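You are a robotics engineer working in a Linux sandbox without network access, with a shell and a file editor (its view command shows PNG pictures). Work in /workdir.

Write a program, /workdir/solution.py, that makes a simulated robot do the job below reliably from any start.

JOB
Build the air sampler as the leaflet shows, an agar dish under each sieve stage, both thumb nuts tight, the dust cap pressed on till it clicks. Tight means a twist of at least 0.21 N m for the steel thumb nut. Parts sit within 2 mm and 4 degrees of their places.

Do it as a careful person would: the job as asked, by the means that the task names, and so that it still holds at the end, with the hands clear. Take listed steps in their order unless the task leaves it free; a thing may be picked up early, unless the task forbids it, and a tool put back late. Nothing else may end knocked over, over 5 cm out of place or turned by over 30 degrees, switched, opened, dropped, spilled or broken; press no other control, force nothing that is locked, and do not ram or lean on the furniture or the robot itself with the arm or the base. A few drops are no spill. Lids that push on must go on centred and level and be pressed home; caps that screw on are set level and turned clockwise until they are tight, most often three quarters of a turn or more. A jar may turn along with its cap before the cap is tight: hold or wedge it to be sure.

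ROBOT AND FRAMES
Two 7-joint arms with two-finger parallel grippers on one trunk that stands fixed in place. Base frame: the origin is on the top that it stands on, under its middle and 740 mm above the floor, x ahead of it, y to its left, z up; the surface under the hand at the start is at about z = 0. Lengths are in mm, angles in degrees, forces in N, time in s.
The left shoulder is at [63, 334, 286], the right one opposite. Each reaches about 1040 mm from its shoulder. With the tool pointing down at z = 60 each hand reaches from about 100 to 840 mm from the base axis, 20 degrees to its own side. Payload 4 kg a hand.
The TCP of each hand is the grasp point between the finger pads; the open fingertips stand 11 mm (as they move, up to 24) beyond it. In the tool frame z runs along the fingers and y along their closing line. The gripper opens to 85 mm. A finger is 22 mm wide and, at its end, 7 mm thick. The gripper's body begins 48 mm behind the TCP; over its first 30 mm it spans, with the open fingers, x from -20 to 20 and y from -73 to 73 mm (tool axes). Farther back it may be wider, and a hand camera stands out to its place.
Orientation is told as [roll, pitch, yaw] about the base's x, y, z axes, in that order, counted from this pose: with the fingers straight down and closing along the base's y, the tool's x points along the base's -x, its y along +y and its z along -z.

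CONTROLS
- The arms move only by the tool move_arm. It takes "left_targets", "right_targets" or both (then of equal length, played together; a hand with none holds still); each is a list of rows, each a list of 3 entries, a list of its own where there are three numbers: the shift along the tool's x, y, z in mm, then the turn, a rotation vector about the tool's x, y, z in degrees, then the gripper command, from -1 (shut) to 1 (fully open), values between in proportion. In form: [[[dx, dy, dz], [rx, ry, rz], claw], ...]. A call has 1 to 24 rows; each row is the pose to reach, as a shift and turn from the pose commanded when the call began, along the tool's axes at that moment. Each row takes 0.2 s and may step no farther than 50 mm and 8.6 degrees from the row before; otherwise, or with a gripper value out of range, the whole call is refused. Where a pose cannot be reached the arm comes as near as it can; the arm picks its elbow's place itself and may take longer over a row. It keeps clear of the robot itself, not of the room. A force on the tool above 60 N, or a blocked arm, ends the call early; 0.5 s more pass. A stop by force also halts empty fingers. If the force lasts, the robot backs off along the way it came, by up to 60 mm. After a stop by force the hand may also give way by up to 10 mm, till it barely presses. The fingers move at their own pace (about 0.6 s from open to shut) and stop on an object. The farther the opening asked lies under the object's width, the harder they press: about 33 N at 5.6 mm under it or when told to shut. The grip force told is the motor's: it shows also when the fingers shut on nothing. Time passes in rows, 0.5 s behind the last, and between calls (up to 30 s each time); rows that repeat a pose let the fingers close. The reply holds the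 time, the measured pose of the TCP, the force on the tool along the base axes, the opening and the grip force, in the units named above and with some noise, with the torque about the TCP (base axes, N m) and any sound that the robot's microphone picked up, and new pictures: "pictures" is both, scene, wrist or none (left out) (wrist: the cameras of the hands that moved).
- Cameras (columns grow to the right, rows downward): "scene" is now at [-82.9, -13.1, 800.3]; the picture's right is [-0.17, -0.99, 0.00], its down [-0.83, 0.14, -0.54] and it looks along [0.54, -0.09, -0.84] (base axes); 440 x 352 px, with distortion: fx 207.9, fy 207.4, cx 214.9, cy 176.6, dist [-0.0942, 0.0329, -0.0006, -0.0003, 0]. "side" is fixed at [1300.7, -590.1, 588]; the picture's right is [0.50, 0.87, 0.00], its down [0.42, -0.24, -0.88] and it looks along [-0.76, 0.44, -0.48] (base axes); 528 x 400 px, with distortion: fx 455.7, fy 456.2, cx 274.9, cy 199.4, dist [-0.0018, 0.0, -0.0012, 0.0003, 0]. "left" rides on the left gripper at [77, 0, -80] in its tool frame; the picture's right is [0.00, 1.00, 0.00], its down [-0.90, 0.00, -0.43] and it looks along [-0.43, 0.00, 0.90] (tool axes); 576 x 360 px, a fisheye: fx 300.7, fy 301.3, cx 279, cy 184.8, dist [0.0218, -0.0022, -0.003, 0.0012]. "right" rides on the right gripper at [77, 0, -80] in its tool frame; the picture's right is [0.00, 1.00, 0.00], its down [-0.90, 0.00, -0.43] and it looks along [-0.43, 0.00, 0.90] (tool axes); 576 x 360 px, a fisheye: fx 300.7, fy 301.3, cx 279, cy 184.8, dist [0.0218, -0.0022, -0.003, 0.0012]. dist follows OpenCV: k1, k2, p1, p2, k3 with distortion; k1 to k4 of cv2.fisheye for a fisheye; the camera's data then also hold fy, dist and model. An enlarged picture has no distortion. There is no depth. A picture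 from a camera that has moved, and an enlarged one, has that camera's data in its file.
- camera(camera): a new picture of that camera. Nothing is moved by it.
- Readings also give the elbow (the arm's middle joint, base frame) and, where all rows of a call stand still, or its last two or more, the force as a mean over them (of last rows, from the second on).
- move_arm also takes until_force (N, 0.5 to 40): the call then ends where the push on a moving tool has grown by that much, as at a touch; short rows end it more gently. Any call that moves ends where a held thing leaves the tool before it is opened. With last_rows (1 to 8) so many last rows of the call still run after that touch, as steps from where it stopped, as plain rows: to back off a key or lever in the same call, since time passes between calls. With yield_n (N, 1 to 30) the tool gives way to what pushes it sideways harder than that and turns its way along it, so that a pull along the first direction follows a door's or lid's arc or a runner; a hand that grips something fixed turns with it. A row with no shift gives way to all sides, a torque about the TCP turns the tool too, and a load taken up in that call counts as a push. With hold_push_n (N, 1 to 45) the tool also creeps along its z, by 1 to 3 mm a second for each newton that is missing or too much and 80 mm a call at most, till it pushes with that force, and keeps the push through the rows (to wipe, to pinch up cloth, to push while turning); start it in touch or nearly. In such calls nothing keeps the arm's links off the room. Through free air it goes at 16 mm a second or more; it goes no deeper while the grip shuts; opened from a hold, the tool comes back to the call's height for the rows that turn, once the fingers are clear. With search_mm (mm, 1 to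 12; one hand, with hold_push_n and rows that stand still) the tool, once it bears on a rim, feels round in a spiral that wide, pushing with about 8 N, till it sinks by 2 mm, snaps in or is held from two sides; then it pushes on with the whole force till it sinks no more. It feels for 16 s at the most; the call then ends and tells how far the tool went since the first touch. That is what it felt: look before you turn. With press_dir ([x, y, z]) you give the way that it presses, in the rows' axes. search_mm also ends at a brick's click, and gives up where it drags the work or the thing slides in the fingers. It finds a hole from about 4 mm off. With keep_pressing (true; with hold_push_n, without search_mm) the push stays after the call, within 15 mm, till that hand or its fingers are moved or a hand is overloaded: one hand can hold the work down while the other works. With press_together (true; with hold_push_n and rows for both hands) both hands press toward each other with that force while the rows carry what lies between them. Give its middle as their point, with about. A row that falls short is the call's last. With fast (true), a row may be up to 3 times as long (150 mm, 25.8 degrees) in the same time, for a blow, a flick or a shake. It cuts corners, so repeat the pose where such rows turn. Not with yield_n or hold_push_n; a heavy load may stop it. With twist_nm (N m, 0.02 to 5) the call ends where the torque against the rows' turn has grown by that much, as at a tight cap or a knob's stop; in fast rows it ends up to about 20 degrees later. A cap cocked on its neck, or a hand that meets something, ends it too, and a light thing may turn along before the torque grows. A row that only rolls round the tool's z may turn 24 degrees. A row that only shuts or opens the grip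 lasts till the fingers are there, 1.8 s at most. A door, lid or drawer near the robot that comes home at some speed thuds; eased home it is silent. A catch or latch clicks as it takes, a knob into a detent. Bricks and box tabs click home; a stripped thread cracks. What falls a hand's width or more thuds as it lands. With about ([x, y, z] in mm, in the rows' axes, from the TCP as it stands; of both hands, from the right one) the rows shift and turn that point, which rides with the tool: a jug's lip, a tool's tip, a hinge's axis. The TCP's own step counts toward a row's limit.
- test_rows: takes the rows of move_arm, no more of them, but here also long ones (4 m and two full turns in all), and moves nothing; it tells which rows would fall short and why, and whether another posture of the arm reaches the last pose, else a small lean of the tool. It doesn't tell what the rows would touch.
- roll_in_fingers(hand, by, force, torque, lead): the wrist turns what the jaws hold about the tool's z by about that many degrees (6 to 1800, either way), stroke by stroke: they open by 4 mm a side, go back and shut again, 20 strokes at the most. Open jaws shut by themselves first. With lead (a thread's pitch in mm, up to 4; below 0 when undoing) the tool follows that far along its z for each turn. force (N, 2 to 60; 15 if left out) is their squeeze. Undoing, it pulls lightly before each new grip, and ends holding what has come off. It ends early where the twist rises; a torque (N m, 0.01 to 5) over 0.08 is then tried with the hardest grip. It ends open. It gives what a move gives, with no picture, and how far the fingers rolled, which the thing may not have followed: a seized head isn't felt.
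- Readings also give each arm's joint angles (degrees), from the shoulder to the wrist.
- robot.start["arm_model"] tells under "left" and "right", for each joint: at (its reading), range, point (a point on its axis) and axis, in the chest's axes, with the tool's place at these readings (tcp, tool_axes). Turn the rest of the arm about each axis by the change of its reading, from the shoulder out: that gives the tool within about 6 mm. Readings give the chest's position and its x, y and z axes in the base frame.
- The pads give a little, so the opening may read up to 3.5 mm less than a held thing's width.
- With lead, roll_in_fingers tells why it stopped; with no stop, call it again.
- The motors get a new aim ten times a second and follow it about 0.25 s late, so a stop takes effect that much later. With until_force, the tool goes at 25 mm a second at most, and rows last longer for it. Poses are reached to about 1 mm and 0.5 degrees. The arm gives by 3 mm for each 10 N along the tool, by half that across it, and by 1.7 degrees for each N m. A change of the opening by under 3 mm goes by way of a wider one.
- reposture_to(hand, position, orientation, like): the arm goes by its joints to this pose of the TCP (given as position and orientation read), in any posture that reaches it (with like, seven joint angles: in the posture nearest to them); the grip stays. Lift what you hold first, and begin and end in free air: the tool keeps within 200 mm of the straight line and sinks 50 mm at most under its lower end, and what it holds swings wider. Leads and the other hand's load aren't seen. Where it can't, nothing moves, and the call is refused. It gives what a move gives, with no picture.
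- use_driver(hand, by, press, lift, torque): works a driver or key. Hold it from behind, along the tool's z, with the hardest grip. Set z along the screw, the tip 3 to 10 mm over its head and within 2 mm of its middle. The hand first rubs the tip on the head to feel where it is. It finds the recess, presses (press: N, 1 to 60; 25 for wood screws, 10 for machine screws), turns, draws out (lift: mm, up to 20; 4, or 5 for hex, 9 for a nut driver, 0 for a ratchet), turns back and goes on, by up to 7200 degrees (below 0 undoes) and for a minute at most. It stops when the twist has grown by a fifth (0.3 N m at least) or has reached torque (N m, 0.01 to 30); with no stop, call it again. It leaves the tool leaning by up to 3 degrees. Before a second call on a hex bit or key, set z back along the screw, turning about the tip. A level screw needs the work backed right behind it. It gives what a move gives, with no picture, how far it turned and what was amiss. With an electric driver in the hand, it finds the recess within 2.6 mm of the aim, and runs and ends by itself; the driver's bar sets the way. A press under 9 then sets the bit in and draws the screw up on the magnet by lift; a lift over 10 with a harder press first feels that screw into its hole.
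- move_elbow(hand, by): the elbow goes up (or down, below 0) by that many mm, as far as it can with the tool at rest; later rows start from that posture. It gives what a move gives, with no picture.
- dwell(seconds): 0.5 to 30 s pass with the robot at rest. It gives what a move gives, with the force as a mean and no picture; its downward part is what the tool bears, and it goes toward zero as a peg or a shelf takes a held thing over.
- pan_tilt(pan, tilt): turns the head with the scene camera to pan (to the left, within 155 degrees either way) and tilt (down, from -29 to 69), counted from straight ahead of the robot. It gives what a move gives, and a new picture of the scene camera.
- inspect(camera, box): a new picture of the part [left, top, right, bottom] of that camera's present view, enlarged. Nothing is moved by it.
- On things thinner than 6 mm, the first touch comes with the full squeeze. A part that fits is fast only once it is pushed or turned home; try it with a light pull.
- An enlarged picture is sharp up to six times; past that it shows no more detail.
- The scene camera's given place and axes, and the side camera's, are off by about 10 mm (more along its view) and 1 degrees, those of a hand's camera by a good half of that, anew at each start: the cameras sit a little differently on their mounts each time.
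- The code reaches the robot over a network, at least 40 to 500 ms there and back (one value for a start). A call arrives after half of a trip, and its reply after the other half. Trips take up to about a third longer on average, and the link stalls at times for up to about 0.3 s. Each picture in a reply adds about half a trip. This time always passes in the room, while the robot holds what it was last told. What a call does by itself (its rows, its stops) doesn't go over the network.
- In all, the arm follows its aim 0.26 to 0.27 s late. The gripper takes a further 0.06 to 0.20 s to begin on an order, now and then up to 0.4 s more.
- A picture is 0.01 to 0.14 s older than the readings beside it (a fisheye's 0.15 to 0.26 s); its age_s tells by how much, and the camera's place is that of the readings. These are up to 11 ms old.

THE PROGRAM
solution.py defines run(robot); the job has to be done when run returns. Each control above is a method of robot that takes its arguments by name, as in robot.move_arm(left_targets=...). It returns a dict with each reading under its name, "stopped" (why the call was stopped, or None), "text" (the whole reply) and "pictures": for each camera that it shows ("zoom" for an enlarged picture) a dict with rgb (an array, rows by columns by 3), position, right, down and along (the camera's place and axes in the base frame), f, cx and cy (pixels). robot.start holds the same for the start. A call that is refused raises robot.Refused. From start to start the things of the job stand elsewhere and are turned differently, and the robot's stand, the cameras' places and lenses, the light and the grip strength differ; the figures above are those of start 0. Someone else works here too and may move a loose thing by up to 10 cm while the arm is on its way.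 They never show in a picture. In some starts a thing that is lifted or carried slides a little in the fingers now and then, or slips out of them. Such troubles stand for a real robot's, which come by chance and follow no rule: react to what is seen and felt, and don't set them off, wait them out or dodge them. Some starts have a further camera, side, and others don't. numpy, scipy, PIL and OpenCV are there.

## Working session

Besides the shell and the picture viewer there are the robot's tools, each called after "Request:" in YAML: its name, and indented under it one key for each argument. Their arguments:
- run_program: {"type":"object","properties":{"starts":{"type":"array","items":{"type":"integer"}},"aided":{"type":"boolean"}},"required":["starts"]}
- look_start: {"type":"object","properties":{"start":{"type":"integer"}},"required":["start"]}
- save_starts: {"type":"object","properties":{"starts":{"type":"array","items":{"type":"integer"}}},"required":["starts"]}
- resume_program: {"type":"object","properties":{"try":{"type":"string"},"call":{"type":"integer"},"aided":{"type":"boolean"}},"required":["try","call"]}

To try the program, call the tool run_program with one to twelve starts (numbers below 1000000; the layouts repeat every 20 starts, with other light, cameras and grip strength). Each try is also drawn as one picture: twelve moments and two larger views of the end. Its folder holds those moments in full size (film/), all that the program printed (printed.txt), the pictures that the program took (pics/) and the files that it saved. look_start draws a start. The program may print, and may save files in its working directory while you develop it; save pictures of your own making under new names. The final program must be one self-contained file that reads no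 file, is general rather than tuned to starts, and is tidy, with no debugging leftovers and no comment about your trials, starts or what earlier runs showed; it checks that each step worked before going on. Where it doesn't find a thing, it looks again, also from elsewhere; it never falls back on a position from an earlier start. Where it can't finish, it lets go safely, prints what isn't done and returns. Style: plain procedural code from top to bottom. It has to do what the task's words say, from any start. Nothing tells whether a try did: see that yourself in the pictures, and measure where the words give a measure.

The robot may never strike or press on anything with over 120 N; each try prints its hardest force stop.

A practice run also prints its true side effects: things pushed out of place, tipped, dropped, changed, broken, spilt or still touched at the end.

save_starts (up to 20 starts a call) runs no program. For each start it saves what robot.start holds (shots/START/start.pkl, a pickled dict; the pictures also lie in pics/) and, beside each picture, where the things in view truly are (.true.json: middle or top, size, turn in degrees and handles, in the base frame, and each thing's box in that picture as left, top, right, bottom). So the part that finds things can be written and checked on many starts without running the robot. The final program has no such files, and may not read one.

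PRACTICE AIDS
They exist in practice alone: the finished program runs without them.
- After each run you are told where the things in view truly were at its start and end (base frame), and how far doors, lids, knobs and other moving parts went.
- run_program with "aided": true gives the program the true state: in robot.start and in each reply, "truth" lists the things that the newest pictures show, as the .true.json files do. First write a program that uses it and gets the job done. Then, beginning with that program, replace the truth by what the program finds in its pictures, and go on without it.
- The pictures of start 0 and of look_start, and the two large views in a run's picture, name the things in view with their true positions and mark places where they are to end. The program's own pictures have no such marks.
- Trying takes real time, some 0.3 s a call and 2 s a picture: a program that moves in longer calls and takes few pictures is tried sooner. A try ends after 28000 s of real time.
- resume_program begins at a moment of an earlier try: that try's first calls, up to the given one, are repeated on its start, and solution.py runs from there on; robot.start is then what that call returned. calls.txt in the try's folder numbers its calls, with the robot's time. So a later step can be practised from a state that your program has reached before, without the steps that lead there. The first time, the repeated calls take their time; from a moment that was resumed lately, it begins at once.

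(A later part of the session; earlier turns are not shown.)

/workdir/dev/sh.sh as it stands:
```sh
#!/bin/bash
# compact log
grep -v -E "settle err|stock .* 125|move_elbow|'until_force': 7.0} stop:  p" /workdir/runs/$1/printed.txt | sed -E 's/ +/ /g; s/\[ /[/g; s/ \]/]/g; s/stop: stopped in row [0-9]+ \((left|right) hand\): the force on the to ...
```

```bash
cd /workdir/dev; for s in 81 82; do echo == $s; ./sh.sh 030_start$s 190 | sed -n '/CHECKPOINT prepared/,$p' | grep -v -E "CHECKPOINT|uf': 3.0|picked|found None" | sed -E 's/guess \[[^]]*\] //' | head -120; done
```

```text
== 81
#76 t277 APPROACH nut right [106. 97. 27. 180. 0.] open 44 skew 0 merit 22.6
#78 t284 APPROACH nut upturned nut right [105. 97. 26. 180. 0.] open 44 skew 0 merit 23.5
 #79 TRUTH NEW steel thumb nut [43.0, 118.0, 8.0] tilt 0
 #80 TRUTH NEW steel thumb nut [21.0, 125.0, 8.0] tilt 0
FAILED nut the fingers closed to 0 mm on the nut
#86 t304 APPROACH blue right [319. -3. 24. 50. 0.] open 70 skew 0 merit 40.9
#88 t310 APPROACH blue upturned stage right [319. -3. 25. 50. 0.] open 69 skew 0 merit 40.9
#97 t334 RELEASED upturned stage [350.94 -0.04 0. 49.] [351. 0. 64. 49. 0.]
#99 t342 APPROACH blue upturned stage right [361. -6. 25. 150. 58.] open 69 skew 0 merit 23.7
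#105 t355 TIP lying stage [12.59 -0.09 38.02]
 #106 TRUTH NEW blue sieve stage [349.0, 172.0, 41.0] tilt 90
 #108 TRUTH NEW blue sieve stage [353.0, 175.0, 27.0] tilt 90
#109 t368 RELEASED lying stage [350.36 176.19 0. 120.22] [346. 184. 78. 120. -32.]
#110 t373 APPROACH blue lying stage right [358. 163. 36. 120. 58.] open 69 skew 0 merit 26.4
#116 t386 TIP stage [5.11 0.04 27.36]
 #117 TRUTH NEW blue sieve stage [350.0, -24.0, 27.0] tilt 180
 #120 TRUTH NEW blue sieve stage [351.0, -25.0, 13.0] tilt 180
#121 t400 RELEASED stage [350.15 -25.09 0. 46.29] [357. -18. 66. 46. -32.]
#122 t400 TOPPLED blue ([351.0, -25.0, 13.0], 180)
#126 t409 FALLEN blue stage found [354.88 -23.39 0. 0. 0. 0.] score 0.34 margin -0.08 true- [-3.88 -1.61 0. 180.]
#126 t409 FALLEN blue lying stage found [347.33 -18.51 0. 108.14 0. 0.] score 0.2 margin -0.22 true- [3.67 -6.49 -13.69 180.]
#126 t409 FALLEN blue upturned stage found [350.08 -23.75 0. 0. 0. 0.] score 0.73 margin 0.27 true- [0.92 -1.25 -0. 180.]
#131 t447 APPROACH blue upturned stage left [359. -16. 25. 220. 58.] open 69 skew 0 merit 22.7
#133 t449 locate blue True [349.64 -24.83 0. 0.] sup 0.57 true- [1.36 -0.17 -0. 180.]
#138 t461 TIP lying stage [13.29 -0.04 38.99]
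 #142 TRUTH NEW blue sieve stage [355.0, -26.0, 27.0] tilt 90
#143 t473 RELEASED lying stage [350.43 -24.72 0. -140.53] [343. -31. 78. 219. -32.]
#144 t478 APPROACH blue lying stage left [362. -15. 36. -141. 58.] open 69 skew 0 merit 24.6
#146 t479 locate blue True [351.76 -27.99 0. -142.37] sup 0.45 true- [3.24 1.99 0.31 90.]
#152 t496 TIP stage [6.3 -0.04 27.]
#156 t508 RELEASED stage [350.83 -25.66 0. -50.64] [356. -32. 64. -51. -32.]
#160 t523 APPROACH blue right [351. -26. 24. 50. 0.] open 70 skew 0 merit 40.8
#163 t530 locate blue True [350.6 -25.31 0. 0.] sup 0.73 true- [0.4 -0.69 0. 0.]
#171 t547 RELEASED stage [350.26 -24.76 0. 46.6] [351. -24. 62. 47. 0.]
#172 t547 STANDS blue ([350.0, -25.0, 13.0], 0)
#173 t553 APPROACH cap right [138. 206. 27. 350. 0.] open 40 skew 0 merit 26.3
#177 t569 APPROACH cap upturned cap right [156. 203. 25. 170. 58.] open 40 skew 0 merit 15.6
#182 t578 TIP lying cap [0.55 -0. 32.68]
 #183 TRUTH NEW white dust cap [350.0, 174.0, 28.0] tilt 90
 #185 TRUTH NEW white dust cap [350.0, 174.0, 11.0] tilt 90
#186 t590 RELEASED lying cap [350.12 173.56 0. 119.95] [341. 188. 67. 120. -32.]
#187 t595 APPROACH cap lying cap right [361. 155. 25. 120. 58.] open 40 skew 0 merit 20.2
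#192 t604 TIP cap [4.84 -0.06 29.77]
 #193 TRUTH NEW white dust cap [26.0, 124.0, 216.0] tilt 180
 #194 TRUTH NEW white dust cap [24.0, 126.0, 23.0] tilt 180
#197 t617 RELEASED cap [24.26 126.35 0. 34.71] [34. 132. 82. 35. -32.]
#198 t617 TOPPLED cap ([24.0, 126.0, 23.0], 180)
#203 t628 FALLEN cap lying cap found [24.22 131.25 0. 95.49 0. 0.] score 0.3 margin -0.12 true- [-0.22 -5.25 11.21 180.]
#203 t628 FALLEN cap upturned cap found [19.22 124.15 0. 0. 0. 0.] score 0.46 margin -0.04 true- [4.78 1.85 15. 180.]
#205 t639 stock right [24. 126.] 150 13 missing ['cap', 'nut']
#207 t651 stock right [24. 126.] 290 14 missing ['nut']
#208 t664 APPROACH cap upturned cap right [23. 127. 27. 90. 0.] open 40 skew 0 merit 21.5
#210 t666 locate cap False [23.35 127.26 0. 0.] sup 0.15 true- [0.65 -1.26 15. 180.]
the cap is not where it was
#217 t681 FALLEN cap lying cap found [22.03 127.41 0. 193.82 0. 0.] score 0.32 margin -0.1 true- [1.97 -1.41 11.21 180.]
#217 t681 FALLEN cap upturned cap found [19.37 124.34 0. 0. 0. 0.] score 0.45 margin -0.05 true- [4.63 1.66 15. 180.]
#219 t693 stock right [23. 127.] 150 14 missing ['nut']
#221 t705 stock right [23. 127.] 290 14 missing ['nut']
#222 t715 APPROACH cap upturned cap right [23. 127. 27. 90. 0.] open 40 skew 0 merit 21.5
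#224 t717 locate cap False [23.35 127.26 0. 0.] sup 0.15 true- [0.65 -1.26 15. 180.]
the cap is not where it was
#231 t732 FALLEN cap lying cap found [17.73 124.63 0. 25.37 0. 0.] score 0.28 margin -0.14 true- [6.27 1.37 11.21 180.]
#231 t732 FALLEN cap upturned cap found [19.95 124.25 0. 0. 0. 0.] score 0.46 margin -0.04 true- [4.05 1.75 15. 180.]
#233 t742 stock right [23. 127.] 150 14 missing ['nut']
#235 t754 stock right [23. 127.] 290 14 missing ['nut']
#236 t763 APPROACH cap upturned cap right [23. 127. 27. 90. 0.] open 40 skew 0 merit 21.5
#238 t765 locate cap False [23.35 127.26 0. 0.] sup 0.16 true- [0.65 -1.26 15. 180.]
the cap is not where it was
FAILED cap too many setbacks
#245 t780 FALLEN cap lying cap found [24.09 130.36 0. 281.12 0. 0.] score 0.29 margin -0.13 true- [-0.09 -4.36 11.21 180.]
#245 t780 FALLEN cap upturned cap found [19.88 124.33 0. 0. 0. 0.] score 0.46 margin -0.04 true- [4.12 1.67 15. 180.]
#247 t790 stock right [23. 127.] 150 13 missing ['cap', 'nut']
#249 t801 stock right [23. 127.] 290 14 missing ['nut']
#250 t814 APPROACH dish right [266. 182. 30. 70. 0.] open 51 skew 0 merit 40.9
#253 t826 APPROACH dish upturned dish right [280. 178. 24. 160. 58.] open 51 skew 0 merit 22.8
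#258 t835 TIP lying dish [1.6 -0.05 36.33]
 #261 TRUTH NEW agar dish [330.0, 179.0, 18.0] tilt 90
#262 t846 RELEASED lying dish [325.16 174.86 0. 122.67] [315. 190. 69. 122. -32.]
#263 t850 APPROACH dish lying dish right [337. 157. 28. 123. 58.] open 51 skew 0 merit 18.5
 #268 TRUTH NEW agar dish [323.0, 177.0, 17.0] tilt 90
#269 t863 TIP dish [5.67 -0. 29.57]
 #272 TRUTH NEW agar dish [300.0, 175.0, 7.0] tilt 180
#273 t874 RELEASED dish [300.05 175.12 0. 124.41] [295. 184. 70. 124. -32.]
#274 t874 TOPPLED dish ([300.0, 175.0, 7.0], 180)
#280 t890 FALLEN dish lying dish found [297.12 179.18 0. 312.52 0. 0.] score 0.19 margin -0.23 true- [2.88 -4.18 -10.49 180.]
#280 t890 FALLEN dish upturned dish found [299.2 175.69 0. 0. 0. 0.] score 0.7 margin 0.11 true- [0.8 -0.69 0.6 180.]
#281 t898 APPROACH dish upturned dish right [313. 171. 24. 160. 58.] open 51 skew 0 merit 28.4
#283 t900 locate dish True [299.17 175.3 0. 0.] sup 0.59 true- [0.83 -0.3 0.6 180.]
#287 t907 TIP lying dish [1.65 0.04 35.95]
 #290 TRUTH NEW agar dish [318.0, 172.0, 18.0] tilt 90
#291 t918 RELEASED lying dish [324.16 174.94 0. 122.29] [315. 190. 69. 122. -32.]
#293 t925 APPROACH dish lying dish right [336. 157. 28. 122. 58.] open 51 skew 0 merit 18.5
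#295 t927 locate dish True [316.87 171.78 0. 119.68] sup 0.39 true- [-0.87 -0.78 0.51 90.]
#301 t943 TIP dish [5.43 0.02 29.1]
#305 t954 RELEASED dish [299.89 176.03 0. 124.75] [294. 184. 66. 125. -32.]
#307 t960 APPROACH dish right [300. 176. 30. 60. 0.] open 51 skew 0 merit 40.7
#310 t966 locate dish True [299.7 176.62 0. 0.] sup 0.76 true- [0.3 -0.62 0.5 0.]
#318 t982 RELEASED dish [300.43 174.6 0. 64.7] [301. 175. 68. 65. -0.]
#319 t982 STANDS dish ([300.0, 175.0, 7.0], 0)
#320 t986 APPROACH cone right [299. 373. 59. 70. 8.] open 32 skew 0 merit 40.9
#322 t995 APPROACH cone upturned stage right [306. 364. 25. 130. 58.] open 61 skew 0 merit 7.9
#327 t1004 TIP lying stage [13.68 -0. 38.18]
 #328 TRUTH NEW inlet cone [344.0, 161.0, 42.0] tilt 90
 #330 TRUTH NEW inlet cone [340.0, 174.0, 18.0] tilt 114
#331 t1019 RELEASED lying stage [349.57 149.28 0. 118.79] [346. 157. 77. 119. -32.]
#332 t1019 TOPPLED cone ([340.0, 174.0, 18.0], 114)
#336 t1030 FALLEN cone cone found [348.52 153.11 0. 0. 0. 0.] score 0.15 margin -0.3 true- [-8.52 20.89 -10. 114.]
#336 t1030 FALLEN cone lying cone found [348.51 157.12 0. 296.21 0. 0.] score 0.51 margin 0.09 true- [-8.51 16.88 -9.04 114.]
#339 t1060 APPROACH cone lying cone right [349. 157. 36. 296. 0.] open 70 skew 0 merit 17.0
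#341 t1062 locate cone True [348.9 156.36 0. 296.84] sup 0.62 true- [-8.9 17.64 -9.04 114.]
 #346 TRUTH NEW inlet cone [262.0, 204.0, 108.0] tilt 113
 #347 TRUTH NEW inlet cone [238.0, 235.0, 35.0] tilt 113
 #349 TRUTH NEW inlet cone [238.0, 237.0, 18.0] tilt 113
#350 t1088 RELEASED lying cone [224.51 250.9 0. 134.44] [225. 250. 75. 134. -0.]
#352 t1095 APPROACH cone lying cone right [233. 242. 36. 134. 58.] open 70 skew 0 merit 27.0
#354 t1096 locate cone True [223.13 251.46 0. 134.09] sup 0.44 true- [14.87 -14.46 -9.04 113.]
#358 t1106 TIP cone [3.44 0. 18.58]
 #359 TRUTH NEW inlet cone [169.0, 223.0, 104.0] tilt 17
 #362 TRUTH NEW inlet cone [164.0, 223.0, 28.0] tilt 0
#363 t1119 RELEASED cone [175.76 224.44 0. 18.02] [184. 227. 62. 18. -38.]
== 82
#40 t136 APPROACH nut right [650. -355. 27. 0. 0.] open 44 skew 0 merit 40.9
#43 t147 APPROACH nut upturned nut right [644. -368. 24. 70. 58.] open 44 skew 0 merit 15.1
#48 t156 TIP lying nut [-0.71 0. 34.71]
FAILED nut there is no free spot for the nut
#61 t190 FALLEN nut nut found [649.55 -354.04 0. 0. 0. 0.] score 0.71 margin 0.16 true- [-0.55 0.04 0.5 0.]
#61 t190 FALLEN nut lying nut found [651.76 -352.92 0. 22.49 0. 0.] score 0.25 margin -0.17 true- [-2.76 -1.08 -5.85 0.]
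#61 t190 FALLEN nut upturned nut found [649.07 -353.78 0. 0. 0. 0.] score 0.44 margin -0.06 true- [-0.07 -0.22 0.55 0.]
#62 t205 APPROACH blue right [298. -211. 24. 30. 0.] open 70 skew 0 merit 40.8
#64 t212 APPROACH blue upturned stage right [298. -212. 25. 30. 0.] open 69 skew 0 merit 40.8
#73 t234 RELEASED upturned stage [350.43 0.28 0. 49.] [350. -0. 64. 49. 0.]
#75 t242 APPROACH blue upturned stage right [362. -4. 25. 160. 58.] open 69 skew 0 merit 23.4
#80 t251 TIP lying stage [12.6 -0.09 37.9]
FAILED blue there is no free spot for the blue
#92 t289 FALLEN blue stage found [350.75 -0.15 0. 0. 0. 0.] score 0.73 margin 0.31 true- [-0.75 0.15 0. 0.]
#92 t289 FALLEN blue lying stage found [354.93 -0.53 0. 339.5 0. 0.] score 0.22 margin -0.2 true- [-4.93 0.53 -13.69 0.]
#92 t289 FALLEN blue upturned stage found [350.43 0.37 0. 0. 0. 0.] score 0.52 margin 0.06 true- [-0.43 -0.37 -0. 0.]
#94 t308 APPROACH cap right [700. -358. 27. 0. 0.] open 40 skew 0 merit 40.8
#96 t316 APPROACH cap upturned cap right [683. -358. 25. 0. 58.] open 40 skew 0 merit 20.4
#101 t325 TIP lying cap [1.81 -0.07 33.19]
FAILED cap there is no free spot for the cap
#112 t359 FALLEN cap cap found [700.97 -357.49 0. 0. 0. 0.] score 0.73 margin 0.23 true- [-0.97 0.49 0. 0.]
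#112 t359 FALLEN cap lying cap found [702.92 -359.45 0. 131.9 0. 0.] score 0.23 margin -0.19 true- [-2.92 2.45 -3.79 0.]
#112 t359 FALLEN cap upturned cap found [701.24 -357.47 0. 0. 0. 0.] score 0.39 margin -0.11 true- [-1.24 0.47 0. 0.]
#115 t382 APPROACH dish right [526. -276. 30. 260. 0.] open 51 skew 0 merit 31.4
#119 t399 APPROACH dish upturned dish right [530. -289. 24. 110. 58.] open 51 skew 0 merit 14.7
#124 t408 TIP lying dish [2.82 0. 36.22]
 #126 TRUTH NEW agar dish [526.0, -274.0, 7.0] tilt 0
FAILED dish there is no free spot for the dish
#137 t448 FALLEN dish dish found [526.39 -274.57 0. 0. 0. 0.] score 0.76 margin 0.21 true- [-0.39 0.57 0.5 0.]
#137 t448 FALLEN dish lying dish found [525.17 -275.65 0. 131.19 0. 0.] score 0.16 margin -0.26 true- [0.83 1.65 -10.49 0.]
#138 t458 APPROACH cone right [697. -193. 57. 30. 0.] open 32 skew 0 merit 39.9
#141 t469 APPROACH cone upturned stage right [696. -206. 25. 90. 58.] open 61 skew 0 merit 5.8
#146 t478 TIP lying stage [12.46 -0.04 37.94]
FAILED cone there is no free spot for the cone
#158 t513 FALLEN cone cone found [697.09 -192.46 0. 0. 0. 0.] score 0.6 margin 0.15 true- [-1.09 -0.54 0. 0.]
#158 t513 FALLEN cone lying cone found [661.23 -175.41 0. 184.97 0. 0.] score 0.17 margin -0.25 true- [34.77 -17.59 0.96 0.]
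#159 t534 APPROACH cap right [701. -357. 27. 0. 0.] open 40 skew 0 merit 40.9
#162 t547 APPROACH cap upturned cap right [684. -357. 25. 0. 58.] open 40 skew 0 merit 21.7
#167 t556 TIP lying cap [2.26 -0.01 33.15]
 #168 TRUTH NEW white dust cap [396.0, -374.0, 90.0] tilt 63
 #169 TRUTH NEW white dust cap [575.0, -363.0, 93.0] tilt 90
 #170 TRUTH NEW white dust cap [673.0, -276.0, 29.0] tilt 90
 #172 TRUTH NEW white dust cap [674.0, -276.0, 11.0] tilt 90
#173 t587 RELEASED lying cap [674.87 -275.33 0. 65.09] [681. -261. 66. 65. -32.]
#174 t587 TOPPLED cap ([674.0, -276.0, 11.0], 90)
#186 t619 stock right [675. -275.] 150 15 missing []
#189 t638 APPROACH cap lying cap right [674. -276. 27. 245. 0.] open 40 skew 0 merit 25.1
#191 t640 locate cap True [674.12 -276.07 0. 244.95] sup 0.54 true- [-0.12 0.07 -0.79 90.]
 #196 TRUTH NEW white dust cap [725.0, -325.0, 28.0] tilt 90
 #198 TRUTH NEW white dust cap [725.0, -326.0, 11.0] tilt 90
#199 t667 RELEASED lying cap [725.82 -325. 0. 0.06] [725. -325. 63. 0. 0.]
#200 t671 APPROACH cap lying cap right [705. -325. 25. 0. 58.] open 40 skew 0 merit 27.3
#202 t673 locate cap True [726.39 -326.01 0. 0.31] sup 0.64 true- [-1.39 0.01 -0.79 90.]
#206 t681 TIP cap [4.61 0.05 31.87]
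#211 t695 RELEASED cap [423.49 -74.98 0. 34.94] [435. -67. 66. 35. -32.]
#212 t699 APPROACH cap right [423. -75. 27. 40. 0.] open 40 skew 0 merit 40.7
#215 t706 locate cap True [424.88 -74.36 0. 0.] sup 0.63 true- [-1.88 -0.64 0. 0.]
#223 t722 RELEASED cap [425.22 -74.98 0. 35.1] [425. -75. 65. 35. -0.]
#224 t722 STANDS cap ([424.0, -76.0, 8.0], 0)
#225 t728 APPROACH nut right [649. -353. 27. 0. 0.] open 44 skew 0 merit 40.9
#227 t737 APPROACH nut upturned nut right [650. -369. 24. 90. 58.] open 44 skew 0 merit 25.6
#232 t746 TIP lying nut [-1.59 -0.03 34.63]
 #235 TRUTH NEW steel thumb nut [650.0, -348.0, 14.0] tilt 90
#236 t763 RELEASED lying nut [648.99 -349.88 0. 58.21] [660. -334. 66. 58. -32.]
#237 t763 TOPPLED nut ([650.0, -348.0, 14.0], 90)
#245 t781 FALLEN nut nut found [652.14 -346.12 0. 0. 0. 0.] score 0.22 margin -0.33 true- [-2.14 -1.88 6.5 90.]
#245 t781 FALLEN nut lying nut found [652.57 -346.69 0. 238.33 0. 0.] score 0.46 margin 0.04 true- [-2.57 -1.31 0.15 90.]
#245 t781 FALLEN nut upturned nut found [652.48 -347.95 0. 0. 0. 0.] score 0.24 margin -0.26 true- [-2.48 -0.05 6.55 90.]
#247 t799 APPROACH nut lying nut right [653. -347. 27. 238. 0.] open 44 skew 0 merit 33.3
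#249 t800 locate nut True [652.56 -346.41 0. 238.43] sup 0.53 true- [-2.56 -1.59 0.15 90.]
 #254 t814.2 {} stop: stopped in row 14 (right hand): the held thing left the tool; the commanded p [664.7, -348.5, 56.6] F [-0.7, 0.3, 0.1] T [0.03, 0.0, -0.03] w 0.0 
the nut has slipped out of the fingers
 #255 TRUTH NEW steel thumb nut [674.0, -344.0, 14.0] tilt 90
#262 t829 FALLEN nut nut found [675.04 -345.31 0. 0. 0. 0.] score 0.23 margin -0.32 true- [-1.04 1.31 6.5 90.]
#262 t829 FALLEN nut lying nut found [674.48 -341.93 0. 296.63 0. 0.] score 0.44 margin 0.02 true- [-0.48 -2.07 0.15 90.]
#262 t829 FALLEN nut upturned nut found [677. -346.58 0. 0. 0. 0.] score 0.24 margin -0.26 true- [-3. 2.58 6.55 90.]
#266 t851 FALLEN nut nut found [675.18 -346.92 0. 0. 0. 0.] score 0.23 margin -0.32 true- [-1.18 2.92 6.5 90.]
#266 t851 FALLEN nut lying nut found [674.35 -341.9 0. 296.79 0. 0.] score 0.45 margin 0.03 true- [-0.35 -2.1 0.15 90.]
#266 t851 FALLEN nut upturned nut found [676.84 -346.75 0. 0. 0. 0.] score 0.23 margin -0.27 true- [-2.84 2.75 6.55 90.]
#268 t866 stock right [661. -348.] 150 14 missing ['nut']
#270 t877 stock right [661. -348.] 290 14 missing ['nut']
#271 t891 APPROACH nut right [791. -255. 28. 10. 8.] open 44 skew 0 merit 40.7
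#274 t900 locate nut True [790.17 -255.1 0. 0.] sup 0.56 true- [-0.17 0.1 0.5 0.]
#282 t920 RELEASED nut [251.01 26. 0. 61.9] [251. 26. 65. 62. 8.]
#283 t920 STANDS nut ([251.0, 26.0, 8.0], 0)
#283 t920 END
cpu 295 rss 426 
```

```bash
cd /workdir/dev; wc -l src/*.py; cat src/10_head.py src/20_geom.py
```

```text
  104 src/10_head.py
  229 src/20_geom.py
  265 src/30_move.py
  489 src/40_see.py
  295 src/50_stock.py
  225 src/60_handle.py
  249 src/70_build.py
   58 src/90_run.py
 1914 total
"""Builds the air sampler: dishes and sieve stages, inlet cone, yoke, thumb nuts, dust cap.

Lengths are in mm and angles in degrees. A pose of a hand is [x, y, z, heading, lean]: the TCP,
the compass direction of the hand's camera, and how far the fingers lean out in that direction.
A place of a thing is [x, y, z, yaw, tip_x, tip_y]: the middle of its underside, its turn about
the vertical, and how far it is tipped about the base's x and y.
"""
from collections import namedtuple
from itertools import islice, product
from types import SimpleNamespace

import cv2
import numpy as np
from scipy.optimize import least_squares
from scipy.spatial import Delaunay
from scipy.spatial.transform import Rotation

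HANDS = ("left", "right")
SIDE = {"left": 1, "right": -1}
SHOULDER = {"left": np.array([60.0, 330.0, 286.0]), "right": np.array([60.0, -330.0, 286.0])}
UPPER_ARM, FOREARM, WRIST_TO_TCP = 420.8, 314.3, 309.4
TOOL_DOWN = np.diag([-1.0, 1.0, -1.0])
CAMERA_IN_TOOL = np.array([77.0, 0.0, -80.0])
CAMERA_PITCH = 25.5
LOOK_BACK = 115.0
AMPLE_ROOM, TIGHT_ROOM = 22.0, 8.0
RIGHTING_LEAN, LEAST_LEAN = 58.0, -38.0
UP = np.array([0.0, 0.0, 1.0, 0.0, 0.0])
ALONG_X, ALONG_Y, ALONG_Z, ABOUT_Z = np.eye(6)[:4]

# The steps of the leaflet, from the base upward.
COLOURS = ("blue", "green", "yellow", "orange", "red")
STEPS = [name for colour in COLOURS for name in ("dish", colour)] + ["cone", "yoke", "nut", "nut", "cap"]

# The sampler's base: its plate, the seat of the first stage, and the two tie rods.
PLATE_HALF, PLATE_TOP = (95.0, 50.0), 8.0
SEAT_Z, SPIGOT, STAGE_PITCH = 30.0, 5.0, 21.0
ROD_OFFSET, COLLAR_Z, NUT_Z, STUD_Z = 65.0, 165.5, 175.5, 184.0
SEATED_TWIST, TIGHT_TWIST, FIRM_TWIST = 0.1, 0.21, 0.33

# Per kind of part: outer radius, height, width between the pads, the fingertips' height above its underside
# as a rule and in a cramped spot, half of its straight length, and the least support that shows it.
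Kind = namedtuple("Kind", "radius height width grip high_grip half_length least")
KINDS = {
    "dish": Kind(17.5, 13.0, 35.0, 6.5, 8.0, 0.0, 0.55),
    "stage": Kind(27.0, 26.0, 54.0, 4.0, 10.0, 0.0, 0.42),
    "cone": Kind(27.0, 56.0, 16.0, 33.0, 33.0, 0.0, 0.45),
    "yoke": Kind(17.0, 10.0, 34.0, 1.8, 5.0, 82.0, 0.45),
    "nut": Kind(14.0, 15.0, 28.0, 3.0, 10.0, 0.0, 0.55),
    "cap": Kind(12.0, 16.0, 23.5, 3.0, 10.0, 0.0, 0.5),
}

# Round things in section, over the top and back underneath: each corner's radius, height, and how clearly it shows.
SECTIONS = {
    "dish": [(0, 10, 0), (15.8, 10, 0), (16.4, 9.2, 1), (16.47, 12.8, 1), (17.5, 12.8, 1), (17.47, 0.4, 1),
             (16.6, 0, 1), (0, 0, 0)],
    "stage": [(0, 21, 0), (18.06, 21, 0.5), (18.06, 25, 1), (19, 26, 1), (21.8, 26, 1), (22.8, 25, 1), (22.8, 21, 0.5),
              (26.2, 21, 0), (26.7, 20.5, 1), (26.7, 0.1, 1), (24.2, 0, 0.5), (23.2, 0.9, 1), (23.2, 16.5, 1), (0, 16.5, 0)],
    "seat": [(0, 30, 0), (18.06, 30, 0.5), (18.06, 33.9, 1), (19, 35, 1), (21.9, 35.1, 1), (22.9, 34.1, 1), (22.9, 30, 0.5),
             (27.7, 30.2, 1), (30.8, 26.8, 1), (30.8, 8, 0.5), (0, 8, 0)],
    "cone": [(5.4, 30, 0), (5.4, 55, 1), (5.9, 56, 1), (7, 56, 1), (7.95, 55, 1), (8, 30, 0.5), (13.95, 30, 1),
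             (26.85, 12, 1), (26.8, 0, 1), (24.2, 0, 1), (23.2, 0.9, 0.5), (23.2, 8, 0), (20.8, 8, 1)],
    "cap": [(0, 16, 0), (11, 16, 1), (11.8, 14.8, 1), (11.75, 0.2, 1), (8.8, 0, 1), (8.1, 0.8, 0.5), (8.1, 12, 0.5), (0, 12, 0)],
    "nut": [(4.4, 14.7, 1), (5, 14.8, 1), (12.96, 14.9, 1), (13.85, 14, 0), (13.85, 5, 0), (12.96, 3.9, 1), (8.3, 3.9, 0),
            (8.3, 0, 1), (5.1, 0, 1), (4.45, 1.1, 1)],
}
# Oblong things as half length, half width and height, and the circles by which round ones are sought.
OBLONGS = {"yoke": (82.0, 17.0, 10.0), "base": (94.45, 49.45, 7.0)}
TOP_RINGS = {
    "dish": [(16.5, 13.0), (17.5, 13.0)],
    "stage": [(18.1, 25.0), (19.0, 26.0), (21.8, 26.0), (22.8, 25.0), (26.5, 21.0)],
    "cone": [(14.0, 30.0), (5.5, 56.0), (7.5, 56.0)],
    "nut": [(13.2, 15.0), (4.5, 15.0)],
    "cap": [(11.4, 16.0)],
    "upturned dish": [(16.6, 13.0), (17.5, 13.0)],
    "upturned stage": [(23.2, 25.0), (26.7, 26.0)],
    "upturned nut": [(13.2, 11.0), (8.3, 15.0), (4.8, 15.0)],
    "upturned cap": [(8.5, 16.0), (11.75, 16.0)],
}

STAGE_HUES = {"blue": 215.0, "green": 140.0, "yellow": 52.0, "orange": 27.0, "red": 2.0}
# The coloured drawings on the leaflet: colour, and place along and up its leaning sheet.
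LEAFLET_SPOTS = (("blue", -33, 228), ("green", 101, 228), ("yellow", -168, 139), ("orange", -33, 140), ("red", 102, 140))
LEAFLET_SLOPE = 63.0
BENCH_TINT = np.array([0.92, 1.0, 1.05])
FAINT_EDGE = 5.0
EDGE_ERROR = 0.2
CLEAR_SUPPORT = 0.45

S = SimpleNamespace()


class Setback(Exception):
    """A step went wrong in a way that allows another attempt."""


class Blocked(Setback):
    """No clear way was found, and nothing has moved."""


class Hopeless(Exception):
    """Further attempts are of no use."""


# ---------------------------------------------------------------- geometry and arm model

def wrap(angle):
    return (np.asarray(angle) + 180.0) % 360.0 - 180.0


def compass(angle):
    """Level unit vectors in the given directions."""
    angle = np.radians(angle)
    return np.stack([np.cos(angle), np.sin(angle), np.zeros_like(angle)], -1)


def bearing(vector):
    return np.degrees(np.arctan2(vector[..., 1], vector[..., 0]))


def rotation(vector):
    return cv2.Rodrigues(np.radians(np.array(vector, float)))[0]


def turn_between(axes, other):
    """The rotation vector, along the first axes, that turns them into the other."""
    return Rotation.from_matrix(axes.T @ other).as_rotvec(degrees=True)


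def place_at(x, y, z=0.0, yaw=0.0):
    return np.array([x, y, z, yaw, 0.0, 0.0])


def place_axes(place):
    return rotation([place[4], place[5], 0.0]) @ rotation([0.0, 0.0, place[3]])


def placed(points, place):
    return place[:3] + points @ place_axes(place).T


def tool_axes(pose):
    """The tool's x, y and z as columns, for one pose or for many."""
    out, lean = compass(pose[..., 3]), np.radians(pose[..., 4:5])
    x = out * np.cos(lean) + UP[:3] * np.sin(lean)
    z = out * np.sin(lean) - UP[:3] * np.cos(lean)
    return np.stack([x, np.cross(z, x), z], -1)


def fingertip(opening):
    """How far the fingertips stand beyond the TCP: they swing forward as they close."""
    return np.sqrt(57.5 ** 2 - (opening / 2 - 5.5) ** 2) - 33.0


def posture(hand, poses):
    """The elbow-up posture for each pose, and whether it keeps away from the arm's limits."""
    axes = tool_axes(poses)
    x, z = axes[..., 0], axes[..., 2]
    reach = poses[..., :3] - WRIST_TO_TCP * z - SHOULDER[hand]
    radius, span = np.hypot(reach[..., 0], reach[..., 1]), np.linalg.norm(reach, axis=-1)
    bend = np.arccos(np.clip((span ** 2 - UPPER_ARM ** 2 - FOREARM ** 2) / (2 * UPPER_ARM * FOREARM), -1, 1))
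    lift = np.arctan2(radius, reach[..., 2]) - np.arctan2(FOREARM * np.sin(bend), UPPER_ARM + FOREARM * np.cos(bend))
    swing = bearing(reach)
    out, across = compass(swing), compass(swing + 90)
    forearm = out * np.sin(lift + bend)[..., None] + UP[:3] * np.cos(lift + bend)[..., None]
    under = np.cross(across, forearm)
    z_under, z_across = (z * under).sum(-1), (z * across).sum(-1)
    sign = np.where(z_under < 0, -1.0, 1.0)
    roll = np.arctan2(sign * z_across, sign * z_under)
    flex = sign * np.degrees(np.arccos(np.clip((z * forearm).sum(-1), -1, 1)))
    hinge = across * np.cos(roll)[..., None] - under * np.sin(roll)[..., None]
    twist = np.degrees(np.arctan2((x * hinge).sum(-1), (x * np.cross(z, hinge)).sum(-1)))
    in_plane = np.abs(z_across) < 0.2
    turned = np.abs(np.where(in_plane, wrap(poses[..., 3] - swing), twist))
    slack = np.min([(radius - 90) / 20, (span - 250) / 8, (731 - span) / 4, (116 - np.abs(flex)) / 8,
                    (168 - turned) / 13, (160 - np.abs(swing)) / 10,
                    np.maximum((0.28 - np.abs(z_across)) / 0.1, z_under / 0.15)], axis=0)
    mirror = -SIDE[hand]
    joints = np.stack([mirror * swing, np.degrees(lift), 0 * swing, np.degrees(bend),
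                       -mirror * np.degrees(roll), flex, mirror * twist], -1)
    elbow = SHOULDER[hand] + UPPER_ARM * (out * np.sin(lift)[..., None] + UP[:3] * np.cos(lift)[..., None])
    return SimpleNamespace(good=slack > 1, passable=slack > 0, joints=joints, elbow=elbow,
                           wrist=reach + SHOULDER[hand], span=span, turned=turned)


def to_polar(hand, pose):
    """A pose as the wrist's radius and swing about the shoulder, height, relative heading and lean."""
    reach = pose[:3] - WRIST_TO_TCP * tool_axes(pose)[:, 2] - SHOULDER[hand]
    swing = bearing(reach)
    return np.array([np.hypot(reach[0], reach[1]), swing, pose[2], wrap(pose[3] - swing), pose[4]])


def from_polar(hand, polar):
    heading, lean = polar[..., 1] + polar[..., 3], polar[..., 4]
    flat = (SHOULDER[hand] + polar[..., :1] * compass(polar[..., 1])
            + WRIST_TO_TCP * np.sin(np.radians(lean))[..., None] * compass(heading))
    return np.stack([flat[..., 0], flat[..., 1], polar[..., 2], heading, lean], -1)


# ---------------------------------------------------------------- obstacles

def lattice(low, high, step=12.0):
    """Spheres of radius 0 that fill a box."""
    ticks = [np.linspace(a, b, int(np.ceil(abs(b - a) / step)) + 1) for a, b in zip(low, high)]
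    return np.stack(np.meshgrid(*ticks, [0.0]), -1).reshape(-1, 4)


def hand_spheres(opening):
    """The hand as spheres [x, y, z, radius] in the tool frame."""
    half, tip = opening / 2, fingertip(opening)
    finger = [lattice((-11, half, tip), (11, half + 7, tip)),
              lattice((-11, half, tip - 30), (11, half + 14, tip - 6))]
    for share in np.linspace(0, 1, 5):
        z, outer = (1 - share) * (tip - 39) - share * 92, (1 - share) * (half + 31) + share * 68
        finger += [lattice((-15, outer, z), (15, outer, z), 15), lattice((-20, outer - 30, z), (20, outer - 15, z), 20)]
    finger = np.vstack(finger)
    wrist = [[0, 0, -110, 40], [0, 0, -135, 41]] + [[0, 0, z, 48] for z in np.linspace(-170, -WRIST_TO_TCP, 5)]
    return np.vstack([finger, finger * [1, -1, 1, 1], wrist,
                      lattice((-20, -22, -48), (20, 22, -48), 15),
                      lattice((-54, -15, -120), (-34, 15, -80), 20),
                      lattice((60, -14, -120), (98, 14, -80), 20),
                      lattice((36, -46, -165), (78, 46, -143), 22)])


def load_spheres(held):
    """The held part's underside as spheres in the tool frame."""
    kind = KINDS[held.part.kind]
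    if kind.half_length:
        rim = lattice((-kind.half_length, -kind.radius, 0), (kind.half_length, kind.radius, 0))[:, :3]
    else:
        rim = np.vstack([kind.radius * compass(np.arange(0, 360, 22.5)), [[0, 0, 0]]])
    return np.c_[held.origin + rim @ held.axes.T, np.zeros(len(rim))]


def column(centre, radius, top, bottom=-50.0):
    """An upright obstacle: x, y, yaw, half length, half width, rounding, bottom, top."""
    return [centre[0], centre[1], 0.0, 0.0, 0.0, radius, bottom, top]


def block(centre, yaw, half_length, half_width, top, bottom=-50.0):
    return [centre[0], centre[1], yaw, half_length, half_width, 0.0, bottom, top]


def rod_places():
    return [S.base[:3] + sign * ROD_OFFSET * compass(S.base[3]) for sign in (1, -1)]


def part_obstacles(part, bottom=-50.0):
    kind, place = KINDS[part.kind], part.place
    if kind.half_length:
        return [block(place, place[3], kind.half_length, kind.radius, place[2] + kind.height, bottom)]
    if part.kind == "cone":
        return [column(place, radius, place[2] + top, bottom) for radius, top in ((27, 20), (21, 30), (8, 56))]
    return [column(place, kind.radius, place[2] + kind.height, bottom)]


def leaflet_obstacles():
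    back = compass(S.leaflet[3] + 90)
    return [block(S.leaflet[:3] + back * (depth + 200) / 2, S.leaflet[3], 225, (215 - depth) / 2, 2 * depth + 30)
            for depth in range(0, 135, 15)]


def outer_side_open(hand):
    """The leaflet has its back to the wall; the arm on that side must not swing outward."""
    return S.leaflet is not None and SIDE[hand] * compass(S.leaflet[3] + 90)[1] < 0.5


def rest_pose(hand):
    swing = SIDE[hand] * (50.0 if outer_side_open(hand) else -14.0)
    return from_polar(hand, np.array([290.0, swing, 420.0, 0.0, 0.0]))


def obstacles(hand, skip=(), other_parked=False):
    """All that is known to stand in this hand's way, but for the parts to skip."""
    found = [column((0, 0), 54, 48), block((-27, 0), 0, 95, 28, 102), column((-85, 0), 80, 900, 720)]
    found += [column((-10 - 0.13 * (z - 50), 0), 28, z + 100, z) for z in range(100, 800, 100)]
    for other in HANDS:
        found += [column(SHOULDER[other], 49, 200), column(SHOULDER[other], 75, 345, 200)]
        if not outer_side_open(other):
            found.append(block((0, SIDE[other] * 900), 0, 2000, 495, 2000))
        if other != hand:
            pose = rest_pose(other) if other_parked else S.aim[other]
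            arm = posture(other, pose)
            found.append(column(pose, 100, pose[2] + 350, pose[2] - 30))
            links = np.vstack([np.linspace(SHOULDER[other], arm.elbow, 6), np.linspace(arm.elbow, arm.wrist, 5)])
            found += [column(point, 65, point[2] + 65, point[2] - 65) for point in links]
    if S.leaflet is None:
        return np.array(found + [block((0, 0), 0, 2000, 2000, 280)])
    found += leaflet_obstacles()
    if S.base is None:
        return np.array(found + [block((0, 0), 0, 2000, 2000, STUD_Z + 20)])
    found += [block(S.base, S.base[3], *PLATE_HALF, PLATE_TOP + 0.5), column(S.base, 32, SEAT_Z),
              column(S.base, 23, SEAT_Z + SPIGOT), block(S.base, S.base[3], 6, 56, 24)]
    found += [column(placed(np.array([x, y, 0]), S.base), 6, PLATE_TOP + 3) for x, y in product((-86, 86), (-41, 41))]
    for rod in rod_places():
        found += [column(rod, 8, COLLAR_Z), column(rod, 4, STUD_Z)]
    for part in S.parts + [S.stray]:
        if part is not None and not any(part is other for other in skip):
            found += part_obstacles(part, part.place[2] - 3 if part.fitted else -50.0)
    return np.array(found)


def distances(points, things):
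    """Signed distances of points (rows) from obstacles (columns)."""
    things = things.astype(np.float32)
    points = points.astype(np.float32)
    cos, sin = np.cos(np.radians(things[:, 2])), np.sin(np.radians(things[:, 2]))
    dx, dy, z = points[:, :1] - things[:, 0], points[:, 1:2] - things[:, 1], points[:, 2:3]
    along = np.maximum(np.abs(dx * cos + dy * sin) - things[:, 3], 0)
    across = np.maximum(np.abs(dy * cos - dx * sin) - things[:, 4], 0)
    level = np.sqrt(along ** 2 + across ** 2) - things[:, 5]
    upright = np.maximum(z - things[:, 7], things[:, 6] - z)
    return np.maximum(level, upright)


def clearance(hand, poses, opening, things, held=None):
    """For each pose, the least gap (up to 40 mm) between the arm with its load and the obstacles."""
    spheres = hand_spheres(opening)
    if held is not None:
        spheres = np.vstack([spheres, load_spheres(held)])
    arm = posture(hand, poses)
    shares = np.linspace(0.2, 1.0, 5)[:, None]
    radii = np.r_[spheres[:, 3], np.full(len(shares), 55.0)]
    behind_fingers = np.r_[spheres[:, 2] < -45, np.ones(len(shares), bool)]
    gaps = np.empty(len(poses))
    for i, (pose, axes) in enumerate(zip(poses, tool_axes(poses))):
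        points = np.vstack([pose[:3] + spheres[:, :3] @ axes.T, arm.wrist[i] + shares * (arm.elbow[i] - arm.wrist[i])])
        near = things[distances(np.vstack([pose[:3] - 70 * axes[:, 2], arm.wrist[i], points[-3], points[-1]]), things).min(0) < 175]
        gap = (distances(points, near) - radii[:, None]).min() if len(near) else 40.0
        gaps[i] = min(40.0, gap, (points[:, 2] - radii)[behind_fingers].min())
    return gaps
```

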